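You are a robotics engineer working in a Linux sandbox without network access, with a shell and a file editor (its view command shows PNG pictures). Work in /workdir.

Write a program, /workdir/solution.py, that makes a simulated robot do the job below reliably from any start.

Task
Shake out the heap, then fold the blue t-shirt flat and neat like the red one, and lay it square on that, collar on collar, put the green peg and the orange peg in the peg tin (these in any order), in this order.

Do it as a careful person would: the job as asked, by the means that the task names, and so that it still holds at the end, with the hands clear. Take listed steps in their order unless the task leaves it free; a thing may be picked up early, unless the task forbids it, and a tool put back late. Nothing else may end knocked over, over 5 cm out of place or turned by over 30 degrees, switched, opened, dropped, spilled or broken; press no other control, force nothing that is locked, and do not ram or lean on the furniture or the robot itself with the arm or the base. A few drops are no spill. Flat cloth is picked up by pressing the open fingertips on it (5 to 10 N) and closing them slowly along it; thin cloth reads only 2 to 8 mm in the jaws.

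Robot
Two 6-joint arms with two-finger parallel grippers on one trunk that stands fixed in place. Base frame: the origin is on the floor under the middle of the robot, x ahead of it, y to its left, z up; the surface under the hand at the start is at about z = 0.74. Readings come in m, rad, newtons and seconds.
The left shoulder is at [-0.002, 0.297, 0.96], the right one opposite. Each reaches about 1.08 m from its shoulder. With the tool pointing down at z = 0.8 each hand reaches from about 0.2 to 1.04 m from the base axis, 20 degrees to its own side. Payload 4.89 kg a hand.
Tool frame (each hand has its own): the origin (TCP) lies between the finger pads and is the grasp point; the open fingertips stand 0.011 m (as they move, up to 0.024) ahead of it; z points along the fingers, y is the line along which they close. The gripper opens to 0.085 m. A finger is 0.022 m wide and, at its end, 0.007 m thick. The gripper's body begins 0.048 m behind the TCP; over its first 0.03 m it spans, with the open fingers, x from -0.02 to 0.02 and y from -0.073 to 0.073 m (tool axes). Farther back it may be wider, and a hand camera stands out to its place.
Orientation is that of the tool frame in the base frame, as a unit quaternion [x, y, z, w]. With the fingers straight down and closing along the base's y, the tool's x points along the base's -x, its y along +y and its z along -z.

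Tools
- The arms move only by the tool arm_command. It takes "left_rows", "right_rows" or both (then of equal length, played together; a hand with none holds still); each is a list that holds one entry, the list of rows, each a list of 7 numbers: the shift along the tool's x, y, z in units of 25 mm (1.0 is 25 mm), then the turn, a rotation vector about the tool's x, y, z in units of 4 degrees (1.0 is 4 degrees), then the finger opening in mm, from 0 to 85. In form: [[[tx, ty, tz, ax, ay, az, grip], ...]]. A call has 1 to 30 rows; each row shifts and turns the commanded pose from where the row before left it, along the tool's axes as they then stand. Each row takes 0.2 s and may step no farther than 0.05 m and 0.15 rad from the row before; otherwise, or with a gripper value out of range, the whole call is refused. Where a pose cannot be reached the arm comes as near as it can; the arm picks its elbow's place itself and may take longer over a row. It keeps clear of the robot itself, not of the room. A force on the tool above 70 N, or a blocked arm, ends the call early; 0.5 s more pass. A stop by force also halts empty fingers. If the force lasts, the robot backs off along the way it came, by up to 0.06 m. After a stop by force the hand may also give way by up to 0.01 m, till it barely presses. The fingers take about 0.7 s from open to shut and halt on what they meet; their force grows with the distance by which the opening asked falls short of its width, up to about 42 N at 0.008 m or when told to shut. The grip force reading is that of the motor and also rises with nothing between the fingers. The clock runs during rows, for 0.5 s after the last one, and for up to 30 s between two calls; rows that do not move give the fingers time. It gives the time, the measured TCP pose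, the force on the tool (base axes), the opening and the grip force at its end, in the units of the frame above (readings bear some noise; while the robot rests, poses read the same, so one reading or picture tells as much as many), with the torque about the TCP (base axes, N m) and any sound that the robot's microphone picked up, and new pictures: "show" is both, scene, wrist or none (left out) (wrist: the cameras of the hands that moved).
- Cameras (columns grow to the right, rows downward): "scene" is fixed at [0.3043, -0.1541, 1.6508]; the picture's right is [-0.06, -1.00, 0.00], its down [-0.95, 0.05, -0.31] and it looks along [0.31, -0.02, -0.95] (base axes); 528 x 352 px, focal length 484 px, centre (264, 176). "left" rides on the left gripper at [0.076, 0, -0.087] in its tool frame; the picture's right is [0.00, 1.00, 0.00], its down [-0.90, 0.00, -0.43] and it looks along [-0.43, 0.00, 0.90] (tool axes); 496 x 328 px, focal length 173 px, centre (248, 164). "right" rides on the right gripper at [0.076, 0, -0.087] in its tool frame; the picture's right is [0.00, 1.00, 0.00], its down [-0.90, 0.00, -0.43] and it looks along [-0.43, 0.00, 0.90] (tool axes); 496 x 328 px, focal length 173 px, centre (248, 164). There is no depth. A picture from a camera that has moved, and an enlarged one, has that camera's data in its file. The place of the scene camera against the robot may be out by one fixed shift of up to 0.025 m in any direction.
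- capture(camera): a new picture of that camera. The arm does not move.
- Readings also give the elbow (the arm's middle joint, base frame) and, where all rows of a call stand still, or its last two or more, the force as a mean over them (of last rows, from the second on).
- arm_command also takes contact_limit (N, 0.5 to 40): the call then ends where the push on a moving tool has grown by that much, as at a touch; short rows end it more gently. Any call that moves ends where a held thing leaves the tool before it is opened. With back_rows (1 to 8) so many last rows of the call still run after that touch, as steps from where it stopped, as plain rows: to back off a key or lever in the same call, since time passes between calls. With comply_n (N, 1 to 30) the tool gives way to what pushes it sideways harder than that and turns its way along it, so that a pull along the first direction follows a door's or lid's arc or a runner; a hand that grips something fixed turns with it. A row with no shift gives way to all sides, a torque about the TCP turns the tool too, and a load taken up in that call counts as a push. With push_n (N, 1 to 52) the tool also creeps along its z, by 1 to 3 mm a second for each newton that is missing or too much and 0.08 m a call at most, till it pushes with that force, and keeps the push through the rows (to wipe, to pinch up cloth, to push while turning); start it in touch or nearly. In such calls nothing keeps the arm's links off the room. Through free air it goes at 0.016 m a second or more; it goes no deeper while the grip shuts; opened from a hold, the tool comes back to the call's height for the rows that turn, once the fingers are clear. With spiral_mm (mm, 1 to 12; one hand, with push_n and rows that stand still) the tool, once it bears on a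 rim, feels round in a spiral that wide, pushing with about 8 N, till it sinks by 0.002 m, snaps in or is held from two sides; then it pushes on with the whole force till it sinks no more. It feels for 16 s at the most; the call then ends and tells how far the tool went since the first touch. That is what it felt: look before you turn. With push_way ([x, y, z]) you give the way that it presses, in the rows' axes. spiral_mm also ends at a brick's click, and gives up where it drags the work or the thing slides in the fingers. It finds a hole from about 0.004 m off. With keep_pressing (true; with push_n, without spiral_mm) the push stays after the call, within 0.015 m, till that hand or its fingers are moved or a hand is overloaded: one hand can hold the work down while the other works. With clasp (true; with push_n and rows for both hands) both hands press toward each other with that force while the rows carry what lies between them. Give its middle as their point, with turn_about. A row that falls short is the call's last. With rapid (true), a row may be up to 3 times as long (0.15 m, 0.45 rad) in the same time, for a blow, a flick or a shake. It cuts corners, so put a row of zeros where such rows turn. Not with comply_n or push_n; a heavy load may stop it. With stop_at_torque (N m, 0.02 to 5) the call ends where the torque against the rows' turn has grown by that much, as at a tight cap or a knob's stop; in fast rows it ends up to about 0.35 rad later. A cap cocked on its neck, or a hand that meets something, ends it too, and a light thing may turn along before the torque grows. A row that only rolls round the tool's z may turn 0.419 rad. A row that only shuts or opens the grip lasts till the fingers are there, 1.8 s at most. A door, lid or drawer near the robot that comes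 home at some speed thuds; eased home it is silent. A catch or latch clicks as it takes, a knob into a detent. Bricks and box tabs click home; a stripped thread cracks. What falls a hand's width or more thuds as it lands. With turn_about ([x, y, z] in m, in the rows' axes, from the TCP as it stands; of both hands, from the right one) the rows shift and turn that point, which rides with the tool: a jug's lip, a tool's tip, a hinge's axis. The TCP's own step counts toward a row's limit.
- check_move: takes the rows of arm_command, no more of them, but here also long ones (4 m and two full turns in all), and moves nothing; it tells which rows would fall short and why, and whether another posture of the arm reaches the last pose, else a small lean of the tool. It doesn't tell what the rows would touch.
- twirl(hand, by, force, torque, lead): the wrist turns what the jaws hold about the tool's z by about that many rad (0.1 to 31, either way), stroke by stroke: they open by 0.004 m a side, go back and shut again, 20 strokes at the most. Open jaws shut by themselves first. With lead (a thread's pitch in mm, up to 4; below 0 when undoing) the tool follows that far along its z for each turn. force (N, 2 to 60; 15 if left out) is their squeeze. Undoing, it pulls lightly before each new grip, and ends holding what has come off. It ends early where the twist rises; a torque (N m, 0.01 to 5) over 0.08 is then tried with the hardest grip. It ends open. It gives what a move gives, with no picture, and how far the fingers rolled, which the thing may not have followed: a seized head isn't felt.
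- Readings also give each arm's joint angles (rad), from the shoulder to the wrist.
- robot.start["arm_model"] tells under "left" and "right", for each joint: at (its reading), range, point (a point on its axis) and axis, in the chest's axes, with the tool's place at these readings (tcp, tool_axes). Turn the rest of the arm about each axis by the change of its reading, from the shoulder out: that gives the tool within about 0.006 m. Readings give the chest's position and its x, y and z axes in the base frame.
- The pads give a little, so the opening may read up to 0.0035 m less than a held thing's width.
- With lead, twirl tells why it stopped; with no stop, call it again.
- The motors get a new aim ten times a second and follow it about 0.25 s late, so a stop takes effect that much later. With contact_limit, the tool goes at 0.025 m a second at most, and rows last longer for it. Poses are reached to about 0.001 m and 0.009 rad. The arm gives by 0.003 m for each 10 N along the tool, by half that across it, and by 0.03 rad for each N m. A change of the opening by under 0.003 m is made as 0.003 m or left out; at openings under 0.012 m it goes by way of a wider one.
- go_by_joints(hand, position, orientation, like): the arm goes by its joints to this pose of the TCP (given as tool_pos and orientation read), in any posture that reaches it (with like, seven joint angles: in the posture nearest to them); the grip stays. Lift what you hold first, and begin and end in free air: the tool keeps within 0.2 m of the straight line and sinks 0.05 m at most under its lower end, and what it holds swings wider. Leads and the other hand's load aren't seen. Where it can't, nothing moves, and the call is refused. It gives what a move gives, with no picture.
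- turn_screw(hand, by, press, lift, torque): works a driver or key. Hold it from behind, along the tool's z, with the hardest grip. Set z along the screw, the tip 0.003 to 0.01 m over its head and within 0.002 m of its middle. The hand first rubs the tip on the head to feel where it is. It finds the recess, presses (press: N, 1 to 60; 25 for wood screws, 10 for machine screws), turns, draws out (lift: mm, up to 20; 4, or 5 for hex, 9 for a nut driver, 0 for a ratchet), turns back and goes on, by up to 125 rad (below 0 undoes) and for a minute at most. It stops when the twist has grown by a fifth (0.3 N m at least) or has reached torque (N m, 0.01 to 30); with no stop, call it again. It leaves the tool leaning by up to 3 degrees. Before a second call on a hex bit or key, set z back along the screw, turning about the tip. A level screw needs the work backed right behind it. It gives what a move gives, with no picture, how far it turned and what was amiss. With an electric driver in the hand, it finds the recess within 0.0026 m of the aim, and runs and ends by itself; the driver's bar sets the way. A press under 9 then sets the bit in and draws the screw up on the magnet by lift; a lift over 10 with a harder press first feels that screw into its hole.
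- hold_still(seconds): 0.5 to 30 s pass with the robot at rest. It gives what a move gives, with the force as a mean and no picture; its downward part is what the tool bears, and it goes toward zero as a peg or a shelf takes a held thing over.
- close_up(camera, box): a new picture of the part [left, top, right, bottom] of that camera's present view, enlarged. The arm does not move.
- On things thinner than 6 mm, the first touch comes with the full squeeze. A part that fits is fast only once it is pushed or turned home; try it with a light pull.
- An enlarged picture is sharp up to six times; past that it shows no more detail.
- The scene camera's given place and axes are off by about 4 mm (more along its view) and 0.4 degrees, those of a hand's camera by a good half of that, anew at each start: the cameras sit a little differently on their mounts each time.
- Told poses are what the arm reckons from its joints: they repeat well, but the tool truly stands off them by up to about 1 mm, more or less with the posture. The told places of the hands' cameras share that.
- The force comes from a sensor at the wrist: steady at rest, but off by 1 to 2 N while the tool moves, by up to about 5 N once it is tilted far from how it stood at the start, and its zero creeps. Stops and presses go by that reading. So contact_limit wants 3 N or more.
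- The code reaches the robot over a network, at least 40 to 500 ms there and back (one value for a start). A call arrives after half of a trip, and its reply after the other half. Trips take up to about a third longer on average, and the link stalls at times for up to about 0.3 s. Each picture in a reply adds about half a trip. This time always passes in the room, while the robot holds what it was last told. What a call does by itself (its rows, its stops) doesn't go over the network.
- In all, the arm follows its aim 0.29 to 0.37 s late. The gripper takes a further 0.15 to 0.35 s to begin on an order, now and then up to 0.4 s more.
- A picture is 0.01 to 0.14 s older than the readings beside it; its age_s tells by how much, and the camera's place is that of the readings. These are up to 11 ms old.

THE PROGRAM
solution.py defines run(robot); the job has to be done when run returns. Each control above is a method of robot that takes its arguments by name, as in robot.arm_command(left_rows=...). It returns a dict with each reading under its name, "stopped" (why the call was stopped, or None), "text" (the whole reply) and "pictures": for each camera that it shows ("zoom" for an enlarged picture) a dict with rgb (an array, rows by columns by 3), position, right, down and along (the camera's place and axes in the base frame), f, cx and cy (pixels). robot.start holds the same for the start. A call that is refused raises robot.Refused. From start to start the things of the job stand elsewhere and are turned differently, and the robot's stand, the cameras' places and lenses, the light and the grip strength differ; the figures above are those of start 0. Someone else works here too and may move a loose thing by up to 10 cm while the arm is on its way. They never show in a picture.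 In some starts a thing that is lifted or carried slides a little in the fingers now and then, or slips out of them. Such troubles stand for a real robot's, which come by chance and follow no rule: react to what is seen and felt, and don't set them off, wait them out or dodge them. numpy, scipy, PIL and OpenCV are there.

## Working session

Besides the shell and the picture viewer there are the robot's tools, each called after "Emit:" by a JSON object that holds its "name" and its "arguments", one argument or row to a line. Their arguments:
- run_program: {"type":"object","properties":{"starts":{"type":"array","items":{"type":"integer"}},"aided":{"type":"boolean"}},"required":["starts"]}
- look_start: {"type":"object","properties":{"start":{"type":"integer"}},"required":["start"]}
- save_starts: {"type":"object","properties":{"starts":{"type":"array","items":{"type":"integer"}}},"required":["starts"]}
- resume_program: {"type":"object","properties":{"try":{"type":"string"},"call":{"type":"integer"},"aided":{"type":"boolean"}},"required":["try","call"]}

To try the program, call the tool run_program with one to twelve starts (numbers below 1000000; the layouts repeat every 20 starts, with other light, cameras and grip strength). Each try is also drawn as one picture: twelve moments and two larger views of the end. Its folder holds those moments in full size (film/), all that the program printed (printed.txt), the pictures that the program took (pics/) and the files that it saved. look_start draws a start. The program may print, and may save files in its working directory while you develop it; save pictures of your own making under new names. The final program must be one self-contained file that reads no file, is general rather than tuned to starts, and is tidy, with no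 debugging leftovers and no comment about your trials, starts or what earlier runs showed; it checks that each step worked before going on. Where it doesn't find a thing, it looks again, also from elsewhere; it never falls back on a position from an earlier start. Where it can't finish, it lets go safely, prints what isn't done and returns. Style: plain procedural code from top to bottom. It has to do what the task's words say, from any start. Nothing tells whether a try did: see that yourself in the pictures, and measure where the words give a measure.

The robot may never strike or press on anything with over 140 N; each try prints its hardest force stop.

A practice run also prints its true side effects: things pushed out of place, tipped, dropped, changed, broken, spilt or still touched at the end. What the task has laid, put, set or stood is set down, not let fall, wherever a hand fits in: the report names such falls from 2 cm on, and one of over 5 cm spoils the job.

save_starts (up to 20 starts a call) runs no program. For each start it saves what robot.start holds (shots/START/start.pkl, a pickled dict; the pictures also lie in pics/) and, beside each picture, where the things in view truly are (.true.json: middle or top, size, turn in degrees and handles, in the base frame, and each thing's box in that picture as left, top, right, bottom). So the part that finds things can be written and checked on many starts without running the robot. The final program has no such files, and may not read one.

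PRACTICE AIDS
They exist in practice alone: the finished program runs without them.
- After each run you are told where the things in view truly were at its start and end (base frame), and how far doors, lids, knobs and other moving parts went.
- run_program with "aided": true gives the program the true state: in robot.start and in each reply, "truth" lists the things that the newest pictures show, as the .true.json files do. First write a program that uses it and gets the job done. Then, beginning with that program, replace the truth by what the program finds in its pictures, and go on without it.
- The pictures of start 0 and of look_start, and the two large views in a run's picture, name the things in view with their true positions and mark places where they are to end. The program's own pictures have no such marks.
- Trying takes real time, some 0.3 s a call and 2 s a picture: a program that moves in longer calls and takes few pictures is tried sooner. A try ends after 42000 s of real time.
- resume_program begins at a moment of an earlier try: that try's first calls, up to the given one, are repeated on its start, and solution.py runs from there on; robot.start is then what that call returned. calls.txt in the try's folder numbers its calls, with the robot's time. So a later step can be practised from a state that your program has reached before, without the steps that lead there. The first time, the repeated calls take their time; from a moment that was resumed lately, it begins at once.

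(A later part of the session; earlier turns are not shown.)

Emit:
{"name": "run_program", "arguments": {
  "starts": [380,381,383,386,387,389,390,391]
}}

```text
start 380: the program ran to its end; ended at 2000 s after 606 calls; force stops 0; side effects: none; picture: runs/022_start380/film.png
truly, at the start (base frame, m): blue t-shirt middle [0.577, -0.431, 0.773], its own corners (two of the hem, then the upper outer ends) [[0.649, -0.424, 0.741], [0.59, -0.436, 0.741], [0.525, -0.335, 0.741], [0.621, -0.511, 0.741]], the middle of its top edge [0.504, -0.427, 0.742], 19% lying open; green peg middle [0.656, -0.099, 0.748], turned -2.0 degrees; peg tin top [0.655, 0.035, 0.744], turned -90.0 degrees; orange peg middle [0.691, -0.059, 0.748], turned 5.0 degrees; blue rag middle [0.717, 0.242, 0.841], its own corners [[0.83, 0.153, 0.841], [0.808, 0.349, 0.841], [0.611, 0.328, 0.841], [0.633, 0.132, 0.841]], 100% lying open; spice mill leaflet middle [0.47, 0.325, 0.84], turned -90.0 degrees; folded red t-shirt middle [0.456, -0.006, 0.771], turned -89.0 degrees; peg tin middle [0.655, 0.035, 0.757], turned -90.0 degrees; folded cream t-shirt middle [0.466, -0.002, 0.75], turned -91.0 degrees; bean jug middle [0.904, 0.228, 0.896], turned -70.0 degrees; filter lid middle [0.62, -0.813, 0.855], turned -90.0 degrees; drip filter middle [0.62, -0.813, 0.823], turned -90.0 degrees
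truly, at the end (base frame, m): blue t-shirt middle [0.447, -0.009, 0.796], its own corners (two of the hem, then the upper outer ends) [[0.509, 0.043, 0.794], [0.5, -0.042, 0.792], [0.507, -0.045, 0.786], [0.484, -0.005, 0.786]], the middle of its top edge [0.566, 0.008, 0.783], 28% lying open; green peg middle [0.675, 0.027, 0.752], turned 92.0 degrees; peg tin top [0.659, 0.035, 0.744], turned -90.0 degrees; orange peg middle [0.652, 0.029, 0.752], turned 87.0 degrees; peg tin middle [0.659, 0.035, 0.757], turned -90.0 degrees; wicker basket middle [0.885, -0.068, 0.77], turned -89.0 degrees; blue rag middle [0.717, 0.242, 0.841], its own corners [[0.83, 0.153, 0.841], [0.808, 0.349, 0.841], [0.611, 0.328, 0.841], [0.633, 0.132, 0.841]], 100% lying open; spice mill leaflet middle [0.47, 0.325, 0.84], turned -90.0 degrees; bean jug middle [0.904, 0.228, 0.896], turned -70.0 degrees; crust dish middle [0.92, 0.55, 0.852], turned 90.0 degrees; dry crust middle [0.94, 0.537, 0.855], turned 61.0 degrees; folded cream t-shirt middle [0.466, -0.002, 0.75], turned -91.0 degrees
While working on the t-shirt, it does not lie neatly folded.
While spreading the t-shirt, a move was stopped: stopped in row 10 (left hand): the held thing left the tool; the commanded pose is now the measured one.
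While spreading the t-shirt, a move was stopped: stopped in row 5 (right hand): the held thing left the tool; the commanded pose is now the measured one.
While spreading the t-shirt, the cloth slipped out of the fingers.
While spreading the t-shirt, a move was stopped: stopped in row 6 (left hand): the arm was blocked (upper arm on something outside); the commanded pose is now the measured one.
While spreading the t-shirt, a move was stopped: stopped in row 20 (left hand): the arm was blocked (forearm on something outside); the commanded pose is now the measured one.
While spreading the t-shirt, a move was stopped: stopped in row 20 (left hand): the arm was blocked (upper arm on something outside); the commanded pose is now the measured one.
While spreading the t-shirt, a move was stopped: stopped in row 5 (left hand): the arm was blocked (upper arm on something outside); the commanded pose is now the measured one.
While letting go, a move was stopped: stopped in row 1 (left hand): the arm was blocked (upper arm on something outside); the commanded pose is now the measured one.
While spreading the t-shirt, a move was stopped: stopped in row 8 (left hand): the arm was blocked (upper arm on something outside); the commanded pose is now the measured one.
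While spreading the t-shirt, a move was stopped: stopped in row 19 (left hand): the arm was blocked (upper arm on something outside); the commanded pose is now the measured one.
While working on the t-shirt, the t-shirt would not lie flat.
While working on the t-shirt, the t-shirt would not lie flat.
While spreading the t-shirt, a move was stopped: stopped in row 6 (left hand): the arm was blocked (upper arm on something outside); the commanded pose is now the measured one.
While spreading the t-shirt, a move was stopped: stopped in row 6 (left hand): the arm was blocked (upper arm on something outside); the commanded pose is now the measured one.
Done: folding and stacking the blue t-shirt.
Done: putting the green peg in the tin.
Done: putting the orange peg in the tin.

start 381: the program ran to its end; ended at 277 s after 98 calls; force stops 0; side effects: none; picture: runs/022_start381/film.png
truly, at the start (base frame, m): blue t-shirt middle [0.483, -0.319, 0.773], its own corners (two of the hem, then the upper outer ends) [[0.411, -0.326, 0.741], [0.47, -0.314, 0.741], [0.536, -0.415, 0.741], [0.439, -0.238, 0.741]], the middle of its top edge [0.556, -0.323, 0.742], 19% lying open; green peg middle [0.579, -0.01, 0.748], turned -17.0 degrees; peg tin top [0.555, 0.135, 0.744], turned -90.0 degrees; orange peg middle [0.564, 0.035, 0.748], turned 3.0 degrees; blue rag middle [0.617, 0.342, 0.841], its own corners [[0.73, 0.253, 0.841], [0.708, 0.449, 0.841], [0.511, 0.428, 0.841], [0.533, 0.232, 0.841]], 100% lying open; bean jug middle [0.804, 0.328, 0.896], turned -70.0 degrees; peg tin middle [0.555, 0.135, 0.757], turned -90.0 degrees; coffee tray leaflet middle [0.849, -0.335, 0.873], turned -90.0 degrees; filter lid middle [0.52, -0.713,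 0.855], turned -90.0 degrees; wicker basket middle [0.768, 0.052, 0.77], turned -105.0 degrees; drip filter middle [0.52, -0.713, 0.823], turned -90.0 degrees; enamel cup middle [0.511, -0.71, 0.775], turned 160.0 degrees; spice mill leaflet middle [0.37, 0.425, 0.84], turned -90.0 degrees; folded red t-shirt middle [0.35, 0.056, 0.771], turned -91.0 degrees; folded cream t-shirt middle [0.36, 0.058, 0.75], turned -94.0 degrees
truly, at the end (base frame, m): blue t-shirt middle [0.338, 0.056, 0.794], its own corners (two of the hem, then the upper outer ends) [[0.433, 0.095, 0.787], [0.431, 0.02, 0.793], [0.363, 0.094, 0.796], [0.385, 0.023, 0.795]], the middle of its top edge [0.449, 0.048, 0.783], 28% lying open; green peg middle [0.56, 0.137, 0.752], turned 89.0 degrees; peg tin top [0.554, 0.135, 0.744], turned -90.0 degrees; orange peg middle [0.539, 0.135, 0.752], turned 86.0 degrees; peg tin middle [0.554, 0.135, 0.757], turned -90.0 degrees; blue rag middle [0.617, 0.342, 0.841], its own corners [[0.73, 0.253, 0.841], [0.708, 0.449, 0.841], [0.511, 0.428, 0.841], [0.533, 0.232, 0.841]], 100% lying open; wicker basket middle [0.768, 0.052, 0.77], turned -105.0 degrees; spice mill leaflet middle [0.37, 0.425, 0.84], turned -90.0 degrees; bean jug middle [0.804, 0.328, 0.896], turned -70.0 degrees; folded red t-shirt middle [0.35, 0.056, 0.771], turned -91.0 degrees; folded cream t-shirt middle [0.36, 0.058, 0.75], turned -94.0 degrees; crust dish middle [0.82, 0.65, 0.852], turned 90.0 degrees
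Done: folding and stacking the blue t-shirt.
Done: putting the green peg in the tin.
Done: putting the orange peg in the tin.

start 383: the program ran to its end; ended at 335 s after 120 calls; force stops 0; side effects: none; picture: runs/022_start383/film.png
truly, at the start (base frame, m): blue t-shirt middle [0.477, -0.331, 0.773], its own corners (two of the hem, then the upper outer ends) [[0.549, -0.324, 0.741], [0.49, -0.336, 0.741], [0.425, -0.235, 0.741], [0.521, -0.411, 0.741]], the middle of its top edge [0.404, -0.327, 0.742], 19% lying open; green peg middle [0.57, 0.002, 0.748], turned 0.0 degrees; peg tin top [0.555, 0.135, 0.744], turned -90.0 degrees; orange peg middle [0.555, 0.047, 0.748], turned 8.0 degrees; blue rag middle [0.617, 0.342, 0.841], its own corners [[0.73, 0.253, 0.841], [0.708, 0.449, 0.841], [0.511, 0.428, 0.841], [0.533, 0.232, 0.841]], 100% lying open; peg tin middle [0.555, 0.135, 0.757], turned -90.0 degrees; coffee tray leaflet middle [0.849, -0.335, 0.873], turned -90.0 degrees; folded red t-shirt middle [0.363, 0.067, 0.771], turned -89.0 degrees; bean jug middle [0.804, 0.328, 0.896], turned -70.0 degrees; folded cream t-shirt middle [0.373, 0.07, 0.75], turned -92.0 degrees; spice mill leaflet middle [0.37, 0.425, 0.84], turned -90.0 degrees; wicker basket middle [0.764, 0.033, 0.77], turned -95.0 degrees; filter lid middle [0.52, -0.713, 0.855], turned -90.0 degrees
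truly, at the end (base frame, m): blue t-shirt middle [0.349, 0.065, 0.794], its own corners (two of the hem, then the upper outer ends) [[0.435, 0.112, 0.791], [0.422, 0.046, 0.79], [0.384, 0.094, 0.796], [0.403, 0.045, 0.797]], the middle of its top edge [0.462, 0.067, 0.783], 28% lying open; green peg middle [0.566, 0.137, 0.752], turned 90.0 degrees; peg tin top [0.552, 0.136, 0.744], turned -91.0 degrees; orange peg middle [0.545, 0.137, 0.752], turned 90.0 degrees; peg tin middle [0.552, 0.136, 0.757], turned -91.0 degrees; blue rag middle [0.617, 0.342, 0.841], its own corners [[0.73, 0.253, 0.841], [0.708, 0.449, 0.841], [0.511, 0.428, 0.841], [0.533, 0.232, 0.841]], 100% lying open; wicker basket middle [0.764, 0.033, 0.77], turned -95.0 degrees; spice mill leaflet middle [0.37, 0.425, 0.84], turned -90.0 degrees; bean jug middle [0.804, 0.328, 0.896], turned -70.0 degrees; folded red t-shirt middle [0.363, 0.067, 0.771], turned -89.0 degrees; folded cream t-shirt middle [0.373, 0.07, 0.75], turned -92.0 degrees; crust dish middle [0.82, 0.65, 0.852], turned 90.0 degrees
Done: folding and stacking the blue t-shirt.
While moving the green peg, the fingers missed the peg.
Done: putting the green peg in the tin.
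Done: putting the orange peg in the tin.

start 386: the program ran to its end; ended at 273 s after 98 calls; force stops 0; side effects: none; picture: runs/022_start386/film.png
truly, at the start (base frame, m): blue t-shirt middle [0.533, -0.319, 0.773], its own corners (two of the hem, then the upper outer ends) [[0.461, -0.326, 0.741], [0.52, -0.313, 0.741], [0.586, -0.414, 0.741], [0.49, -0.238, 0.741]], the middle of its top edge [0.606, -0.323, 0.742], 19% lying open; green peg middle [0.64, -0.021, 0.748], turned -3.0 degrees; peg tin top [0.605, 0.135, 0.744], turned -90.0 degrees; orange peg middle [0.647, 0.046, 0.748], turned 6.0 degrees; peg tin middle [0.605, 0.135, 0.757], turned -90.0 degrees; folded red t-shirt middle [0.409, 0.037, 0.771], turned -82.0 degrees; folded cream t-shirt middle [0.42, 0.047, 0.75], turned -84.0 degrees; blue rag middle [0.667, 0.342, 0.841], its own corners [[0.78, 0.253, 0.841], [0.758, 0.449, 0.841], [0.561, 0.428, 0.841], [0.583, 0.232, 0.841]], 100% lying open; filter lid middle [0.57, -0.713, 0.855], turned -90.0 degrees; coffee tray leaflet middle [0.899, -0.335, 0.873], turned -90.0 degrees; drip filter middle [0.57, -0.713, 0.823], turned -90.0 degrees; wicker basket middle [0.829, 0.067, 0.77], turned -90.0 degrees; spice mill leaflet middle [0.42, 0.425, 0.84], turned -90.0 degrees; enamel cup middle [0.561, -0.709, 0.775], turned 160.0 degrees; bean jug middle [0.854, 0.328, 0.896], turned -70.0 degrees
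truly, at the end (base frame, m): blue t-shirt middle [0.398, 0.03, 0.795], its own corners (two of the hem, then the upper outer ends) [[0.475, 0.075, 0.791], [0.485, 0.007, 0.797], [0.423, 0.055, 0.786], [0.45, 0.019, 0.797]], the middle of its top edge [0.507, 0.028, 0.783], 27% lying open; green peg middle [0.616, 0.131, 0.752], turned 90.0 degrees; peg tin top [0.602, 0.135, 0.744], turned -90.0 degrees; orange peg middle [0.594, 0.134, 0.752], turned 90.0 degrees; peg tin middle [0.602, 0.135, 0.757], turned -90.0 degrees; blue rag middle [0.667, 0.342, 0.841], its own corners [[0.78, 0.253, 0.841], [0.758, 0.449, 0.841], [0.561, 0.428, 0.841], [0.583, 0.232, 0.841]], 100% lying open; wicker basket middle [0.829, 0.067, 0.77], turned -90.0 degrees; spice mill leaflet middle [0.42, 0.425, 0.84], turned -90.0 degrees; bean jug middle [0.854, 0.328, 0.896], turned -70.0 degrees; folded red t-shirt middle [0.408, 0.037, 0.771], turned -82.0 degrees; folded cream t-shirt middle [0.42, 0.047, 0.75], turned -84.0 degrees; crust dish middle [0.87, 0.65, 0.852], turned 90.0 degrees
Done: folding and stacking the blue t-shirt.
Done: putting the green peg in the tin.
Done: putting the orange peg in the tin.

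start 387: the program ran to its end; ended at 301 s after 112 calls; force stops 0; side effects: none; picture: runs/022_start387/film.png
truly, at the start (base frame, m): blue t-shirt middle [0.533, -0.369, 0.773], its own corners (two of the hem, then the upper outer ends) [[0.461, -0.376, 0.741], [0.521, -0.363, 0.741], [0.586, -0.464, 0.741], [0.49, -0.288, 0.741]], the middle of its top edge [0.606, -0.373, 0.742], 19% lying open; green peg middle [0.612, -0.057, 0.748], turned 3.0 degrees; peg tin top [0.605, 0.085, 0.744], turned -90.0 degrees; orange peg middle [0.612, -0.004, 0.748], turned 11.0 degrees; blue rag middle [0.667, 0.292, 0.841], its own corners [[0.78, 0.203, 0.841], [0.758, 0.399, 0.841], [0.561, 0.378, 0.841], [0.583, 0.182, 0.841]], 100% lying open; peg tin middle [0.605, 0.085, 0.757], turned -90.0 degrees; folded red t-shirt middle [0.412, 0.018, 0.771], turned -93.0 degrees; bean jug middle [0.854, 0.278, 0.896], turned -70.0 degrees; folded cream t-shirt middle [0.422, 0.017, 0.75], turned -96.0 degrees; wicker basket middle [0.803, -0.005, 0.77], turned -103.0 degrees; spice mill leaflet middle [0.42, 0.375, 0.84], turned -90.0 degrees; coffee tray leaflet middle [0.899, -0.385, 0.873], turned -90.0 degrees
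truly, at the end (base frame, m): blue t-shirt middle [0.401, 0.012, 0.796], its own corners (two of the hem, then the upper outer ends) [[0.477, 0.023, 0.797], [0.466, -0.026, 0.801], [0.43, 0.013, 0.787], [0.425, -0.015, 0.805]], the middle of its top edge [0.51, 0.007, 0.783], 28% lying open; green peg middle [0.622, 0.079, 0.752], turned 92.0 degrees; peg tin top [0.604, 0.085, 0.744], turned -89.0 degrees; orange peg middle [0.594, 0.081, 0.752], turned 95.0 degrees; peg tin middle [0.604, 0.085, 0.757], turned -89.0 degrees; wicker basket middle [0.803, -0.005, 0.77], turned -103.0 degrees; blue rag middle [0.667, 0.292, 0.841], its own corners [[0.78, 0.203, 0.841], [0.758, 0.399, 0.841], [0.561, 0.378, 0.841], [0.583, 0.182, 0.841]], 100% lying open; spice mill leaflet middle [0.42, 0.375, 0.84], turned -90.0 degrees; bean jug middle [0.854, 0.278, 0.896], turned -70.0 degrees; folded red t-shirt middle [0.412, 0.018, 0.771], turned -93.0 degrees; folded cream t-shirt middle [0.422, 0.017, 0.75], turned -96.0 degrees; crust dish middle [0.87, 0.6, 0.852], turned 90.0 degrees
Done: folding and stacking the blue t-shirt.
Done: putting the green peg in the tin.
While moving the orange peg, the fingers missed the peg.
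Done: putting the orange peg in the tin.

start 389: the program ran to its end; ended at 283 s after 98 calls; force stops 0; side effects: none; picture: runs/022_start389/film.png
truly, at the start (base frame, m): blue t-shirt middle [0.533, -0.419, 0.773], its own corners (two of the hem, then the upper outer ends) [[0.461, -0.426, 0.741], [0.521, -0.413, 0.741], [0.586, -0.514, 0.741], [0.49, -0.338, 0.741]], the middle of its top edge [0.606, -0.423, 0.742], 19% lying open; green peg middle [0.656, -0.098, 0.748], turned 6.0 degrees; peg tin top [0.605, 0.035, 0.744], turned -90.0 degrees; orange peg middle [0.617, -0.054, 0.748], turned -7.0 degrees; blue rag middle [0.667, 0.242, 0.841], its own corners [[0.78, 0.153, 0.841], [0.758, 0.349, 0.841], [0.561, 0.328, 0.841], [0.583, 0.132, 0.841]], 100% lying open; peg tin middle [0.605, 0.035, 0.757], turned -90.0 degrees; bean jug middle [0.854, 0.228, 0.896], turned -70.0 degrees; spice mill leaflet middle [0.42, 0.325, 0.84], turned -90.0 degrees; filter lid middle [0.57, -0.813, 0.855], turned -90.0 degrees; folded red t-shirt middle [0.414, -0.053, 0.771], turned -85.0 degrees; wicker basket middle [0.813, -0.036, 0.77], turned -90.0 degrees; folded cream t-shirt middle [0.426, -0.045, 0.75], turned -87.0 degrees; drip filter middle [0.57, -0.813, 0.823], turned -90.0 degrees; coffee tray leaflet middle [0.899, -0.435, 0.873], turned -90.0 degrees; enamel cup middle [0.561, -0.809, 0.775], turned 160.0 degrees
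truly, at the end (base frame, m): blue t-shirt middle [0.407, -0.054, 0.796], its own corners (two of the hem, then the upper outer ends) [[0.482, -0.017, 0.798], [0.455, -0.118, 0.805], [0.411, -0.02, 0.799], [0.456, -0.075, 0.807]], the middle of its top edge [0.518, -0.055, 0.783], 27% lying open; green peg middle [0.621, 0.034, 0.752], turned 97.0 degrees; peg tin top [0.607, 0.036, 0.744], turned -91.0 degrees; orange peg middle [0.599, 0.033, 0.752], turned 91.0 degrees; peg tin middle [0.607, 0.036, 0.757], turned -91.0 degrees; wicker basket middle [0.813, -0.036, 0.77], turned -90.0 degrees; blue rag middle [0.667, 0.242, 0.841], its own corners [[0.78, 0.153, 0.841], [0.758, 0.349, 0.841], [0.561, 0.328, 0.841], [0.583, 0.132, 0.841]], 100% lying open; spice mill leaflet middle [0.42, 0.325, 0.84], turned -90.0 degrees; folded red t-shirt middle [0.414, -0.053, 0.771], turned -85.0 degrees; bean jug middle [0.854, 0.228, 0.896], turned -70.0 degrees; folded cream t-shirt middle [0.426, -0.045, 0.75], turned -87.0 degrees; crust dish middle [0.87, 0.55, 0.852], turned 90.0 degrees
Done: folding and stacking the blue t-shirt.
Done: putting the green peg in the tin.
Done: putting the orange peg in the tin.

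start 390: the program ran to its end; ended at 1139 s after 378 calls; force stops 0; side effects: none; picture: runs/022_start390/film.png
truly, at the start (base frame, m): blue t-shirt middle [0.483, -0.269, 0.773], its own corners (two of the hem, then the upper outer ends) [[0.411, -0.276, 0.741], [0.47, -0.264, 0.741], [0.536, -0.365, 0.741], [0.439, -0.188, 0.741]], the middle of its top edge [0.556, -0.273, 0.742], 19% lying open; green peg middle [0.545, 0.051, 0.748], turned -10.0 degrees; peg tin top [0.555, 0.185, 0.744], turned -90.0 degrees; orange peg middle [0.555, 0.097, 0.748], turned 8.0 degrees; peg tin middle [0.555, 0.185, 0.757], turned -90.0 degrees; blue rag middle [0.617, 0.392, 0.841], its own corners [[0.73, 0.303, 0.841], [0.708, 0.499, 0.841], [0.511, 0.478, 0.841], [0.533, 0.282, 0.841]], 100% lying open; folded red t-shirt middle [0.351, 0.117, 0.771], turned -87.0 degrees; wicker basket middle [0.727, 0.118, 0.77], turned -86.0 degrees; folded cream t-shirt middle [0.361, 0.123, 0.75], turned -90.0 degrees; bean jug middle [0.804, 0.378, 0.896], turned -70.0 degrees; coffee tray leaflet middle [0.849, -0.285, 0.873], turned -90.0 degrees; spice mill leaflet middle [0.37, 0.475, 0.84], turned -90.0 degrees
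truly, at the end (base frame, m): blue t-shirt middle [0.339, 0.115, 0.797], its own corners (two of the hem, then the upper outer ends) [[0.426, 0.141, 0.792], [0.42, 0.081, 0.793], [0.362, 0.115, 0.786], [0.37, 0.106, 0.806]], the middle of its top edge [0.447, 0.119, 0.794], 26% lying open; green peg middle [0.56, 0.191, 0.752], turned 89.0 degrees; peg tin top [0.554, 0.185, 0.744], turned -90.0 degrees; orange peg middle [0.54, 0.188, 0.752], turned 91.0 degrees; blue rag middle [0.617, 0.392, 0.841], its own corners [[0.73, 0.303, 0.841], [0.708, 0.499, 0.841], [0.511, 0.478, 0.841], [0.533, 0.282, 0.841]], 100% lying open; wicker basket middle [0.727, 0.118, 0.77], turned -86.0 degrees; peg tin middle [0.554, 0.185, 0.757], turned -90.0 degrees; spice mill leaflet middle [0.37, 0.475, 0.84], turned -90.0 degrees; bean jug middle [0.804, 0.378, 0.896], turned -70.0 degrees; folded red t-shirt middle [0.351, 0.117, 0.771], turned -87.0 degrees; folded cream t-shirt middle [0.361, 0.123, 0.75], turned -90.0 degrees; dry crust middle [0.796, 0.684, 0.855], turned -58.0 degrees; crust dish middle [0.82, 0.7, 0.852], turned 90.0 degrees
While working on the t-shirt, a side would not stay folded.
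While working on the t-shirt, the t-shirt would not lie flat.
Done: folding and stacking the blue t-shirt.
Done: putting the green peg in the tin.
Done: putting the orange peg in the tin.

start 391: the program ran to its end; ended at 308 s after 112 calls; force stops 0; side effects: none; picture: runs/022_start391/film.png
truly, at the start (base frame, m): blue t-shirt middle [0.477, -0.331, 0.773], its own corners (two of the hem, then the upper outer ends) [[0.549, -0.324, 0.741], [0.49, -0.336, 0.741], [0.424, -0.235, 0.741], [0.521, -0.412, 0.741]], the middle of its top edge [0.404, -0.327, 0.742], 19% lying open; green peg middle [0.562, -0.013, 0.748], turned -17.0 degrees; peg tin top [0.555, 0.135, 0.744], turned -90.0 degrees; orange peg middle [0.566, 0.045, 0.748], turned 21.0 degrees; peg tin middle [0.555, 0.135, 0.757], turned -90.0 degrees; folded red t-shirt middle [0.358, 0.083, 0.771], turned -87.0 degrees; blue rag middle [0.617, 0.342, 0.841], its own corners [[0.73, 0.253, 0.841], [0.708, 0.449, 0.841], [0.511, 0.428, 0.841], [0.533, 0.232, 0.841]], 100% lying open; coffee tray leaflet middle [0.849, -0.335, 0.873], turned -90.0 degrees; folded cream t-shirt middle [0.369, 0.088, 0.75], turned -90.0 degrees; wicker basket middle [0.756, 0.04, 0.77], turned -97.0 degrees; bean jug middle [0.804, 0.328, 0.896], turned -70.0 degrees; drip filter middle [0.52, -0.713, 0.823], turned -90.0 degrees
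truly, at the end (base frame, m): blue t-shirt middle [0.348, 0.08, 0.796], its own corners (two of the hem, then the upper outer ends) [[0.423, 0.104, 0.798], [0.432, 0.063, 0.791], [0.383, 0.114, 0.79], [0.378, 0.041, 0.795]], the middle of its top edge [0.455, 0.093, 0.783], 26% lying open; green peg middle [0.565, 0.135, 0.752], turned 89.0 degrees; peg tin top [0.553, 0.135, 0.744], turned -90.0 degrees; orange peg middle [0.545, 0.134, 0.752], turned 90.0 degrees; peg tin middle [0.553, 0.135, 0.757], turned -90.0 degrees; wicker basket middle [0.756, 0.04, 0.77], turned -97.0 degrees; blue rag middle [0.617, 0.342, 0.841], its own corners [[0.73, 0.253, 0.841], [0.708, 0.449, 0.841], [0.511, 0.428, 0.841], [0.533, 0.232, 0.841]], 100% lying open; spice mill leaflet middle [0.37, 0.425, 0.84], turned -90.0 degrees; bean jug middle [0.804, 0.328, 0.896], turned -70.0 degrees; folded red t-shirt middle [0.357, 0.083, 0.771], turned -87.0 degrees; folded cream t-shirt middle [0.369, 0.088, 0.75], turned -90.0 degrees; crust dish middle [0.82, 0.65, 0.852], turned 90.0 degrees
Done: folding and stacking the blue t-shirt.
Done: putting the green peg in the tin.
Done: putting the orange peg in the tin.
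```

```bash
cd /workdir; sed -i 's/sheet(ims,min(6,len(ims)) if len(ims)!=8 else 4)/sheet(ims,min(6,len(ims)))/' judge.py; python3 judge.py runs/022_start*
```

```text
380 red [210 169] | beyond red: collar 12 left 12 right 11 | width 180 sticks out 5 turn -2
381 red [216 176] | beyond red: collar 2 left 11 right 11 | width 184 sticks out 8 turn 0
383 red [214 174] | beyond red: collar 2 left 14 right 16 | width 191 sticks out 7 turn 0
386 red [214 171] | beyond red: collar 1 left 8 right 27 | width 186 sticks out 11 turn -4
387 red [213 171] | beyond red: collar 6 left 0 right 17 | width 175 sticks out 6 turn -2
389 red [213 171] | beyond red: collar 10 left 6 right 9 | width 177 sticks out 4 turn -1
390 red [218 173] | beyond red: collar -5 left 3 right 10 | width 174 sticks out 7 turn -2
391 red [213 170] | beyond red: collar 3 left 3 right 14 | width 172 sticks out 8 turn -2
```

View /workdir/v/a.png

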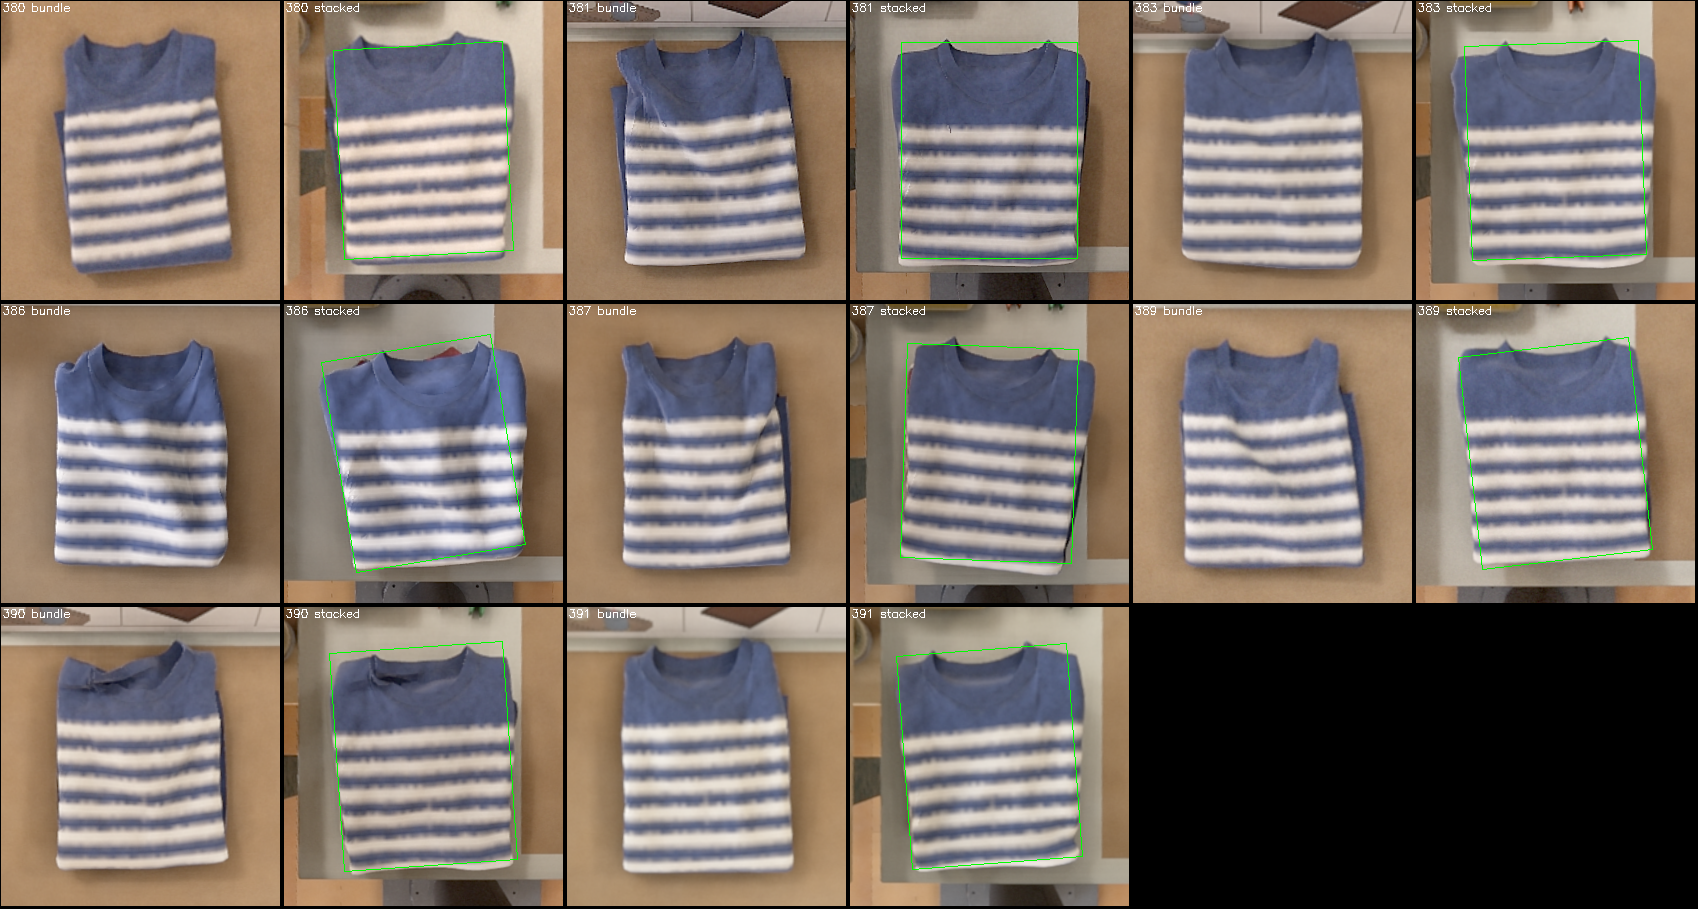

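```bash
cd /workdir; ls; diff main.py solution.py && echo same; wc -l solution.py; ls runs | tail -15
```

```text
act1.py
build.sh
data
dv.py
e.py
ed.py
fake.py
judge.py
kin.py
lib0.py
lib1.py
m3.py
main.py
mall.sh
meas.py
mk.py
mock.py
mont.py
pics
pv.py
row.py
runs
see1.py
sheet.py
shots
slots
solution.py
src
src_r5
src_r6
src_r7
src_r9
start0
stash.sh
t.py
tv.py
util.py
v
watch.log
watch.sh
x1.py
x2.py
x3.py
same
1018 solution.py
018_start339
019_start339
020_start339
021_start364
021_start365
021_start368
021_start372
022_start380
022_start381
022_start383
022_start386
022_start387
022_start389
022_start390
022_start391
```

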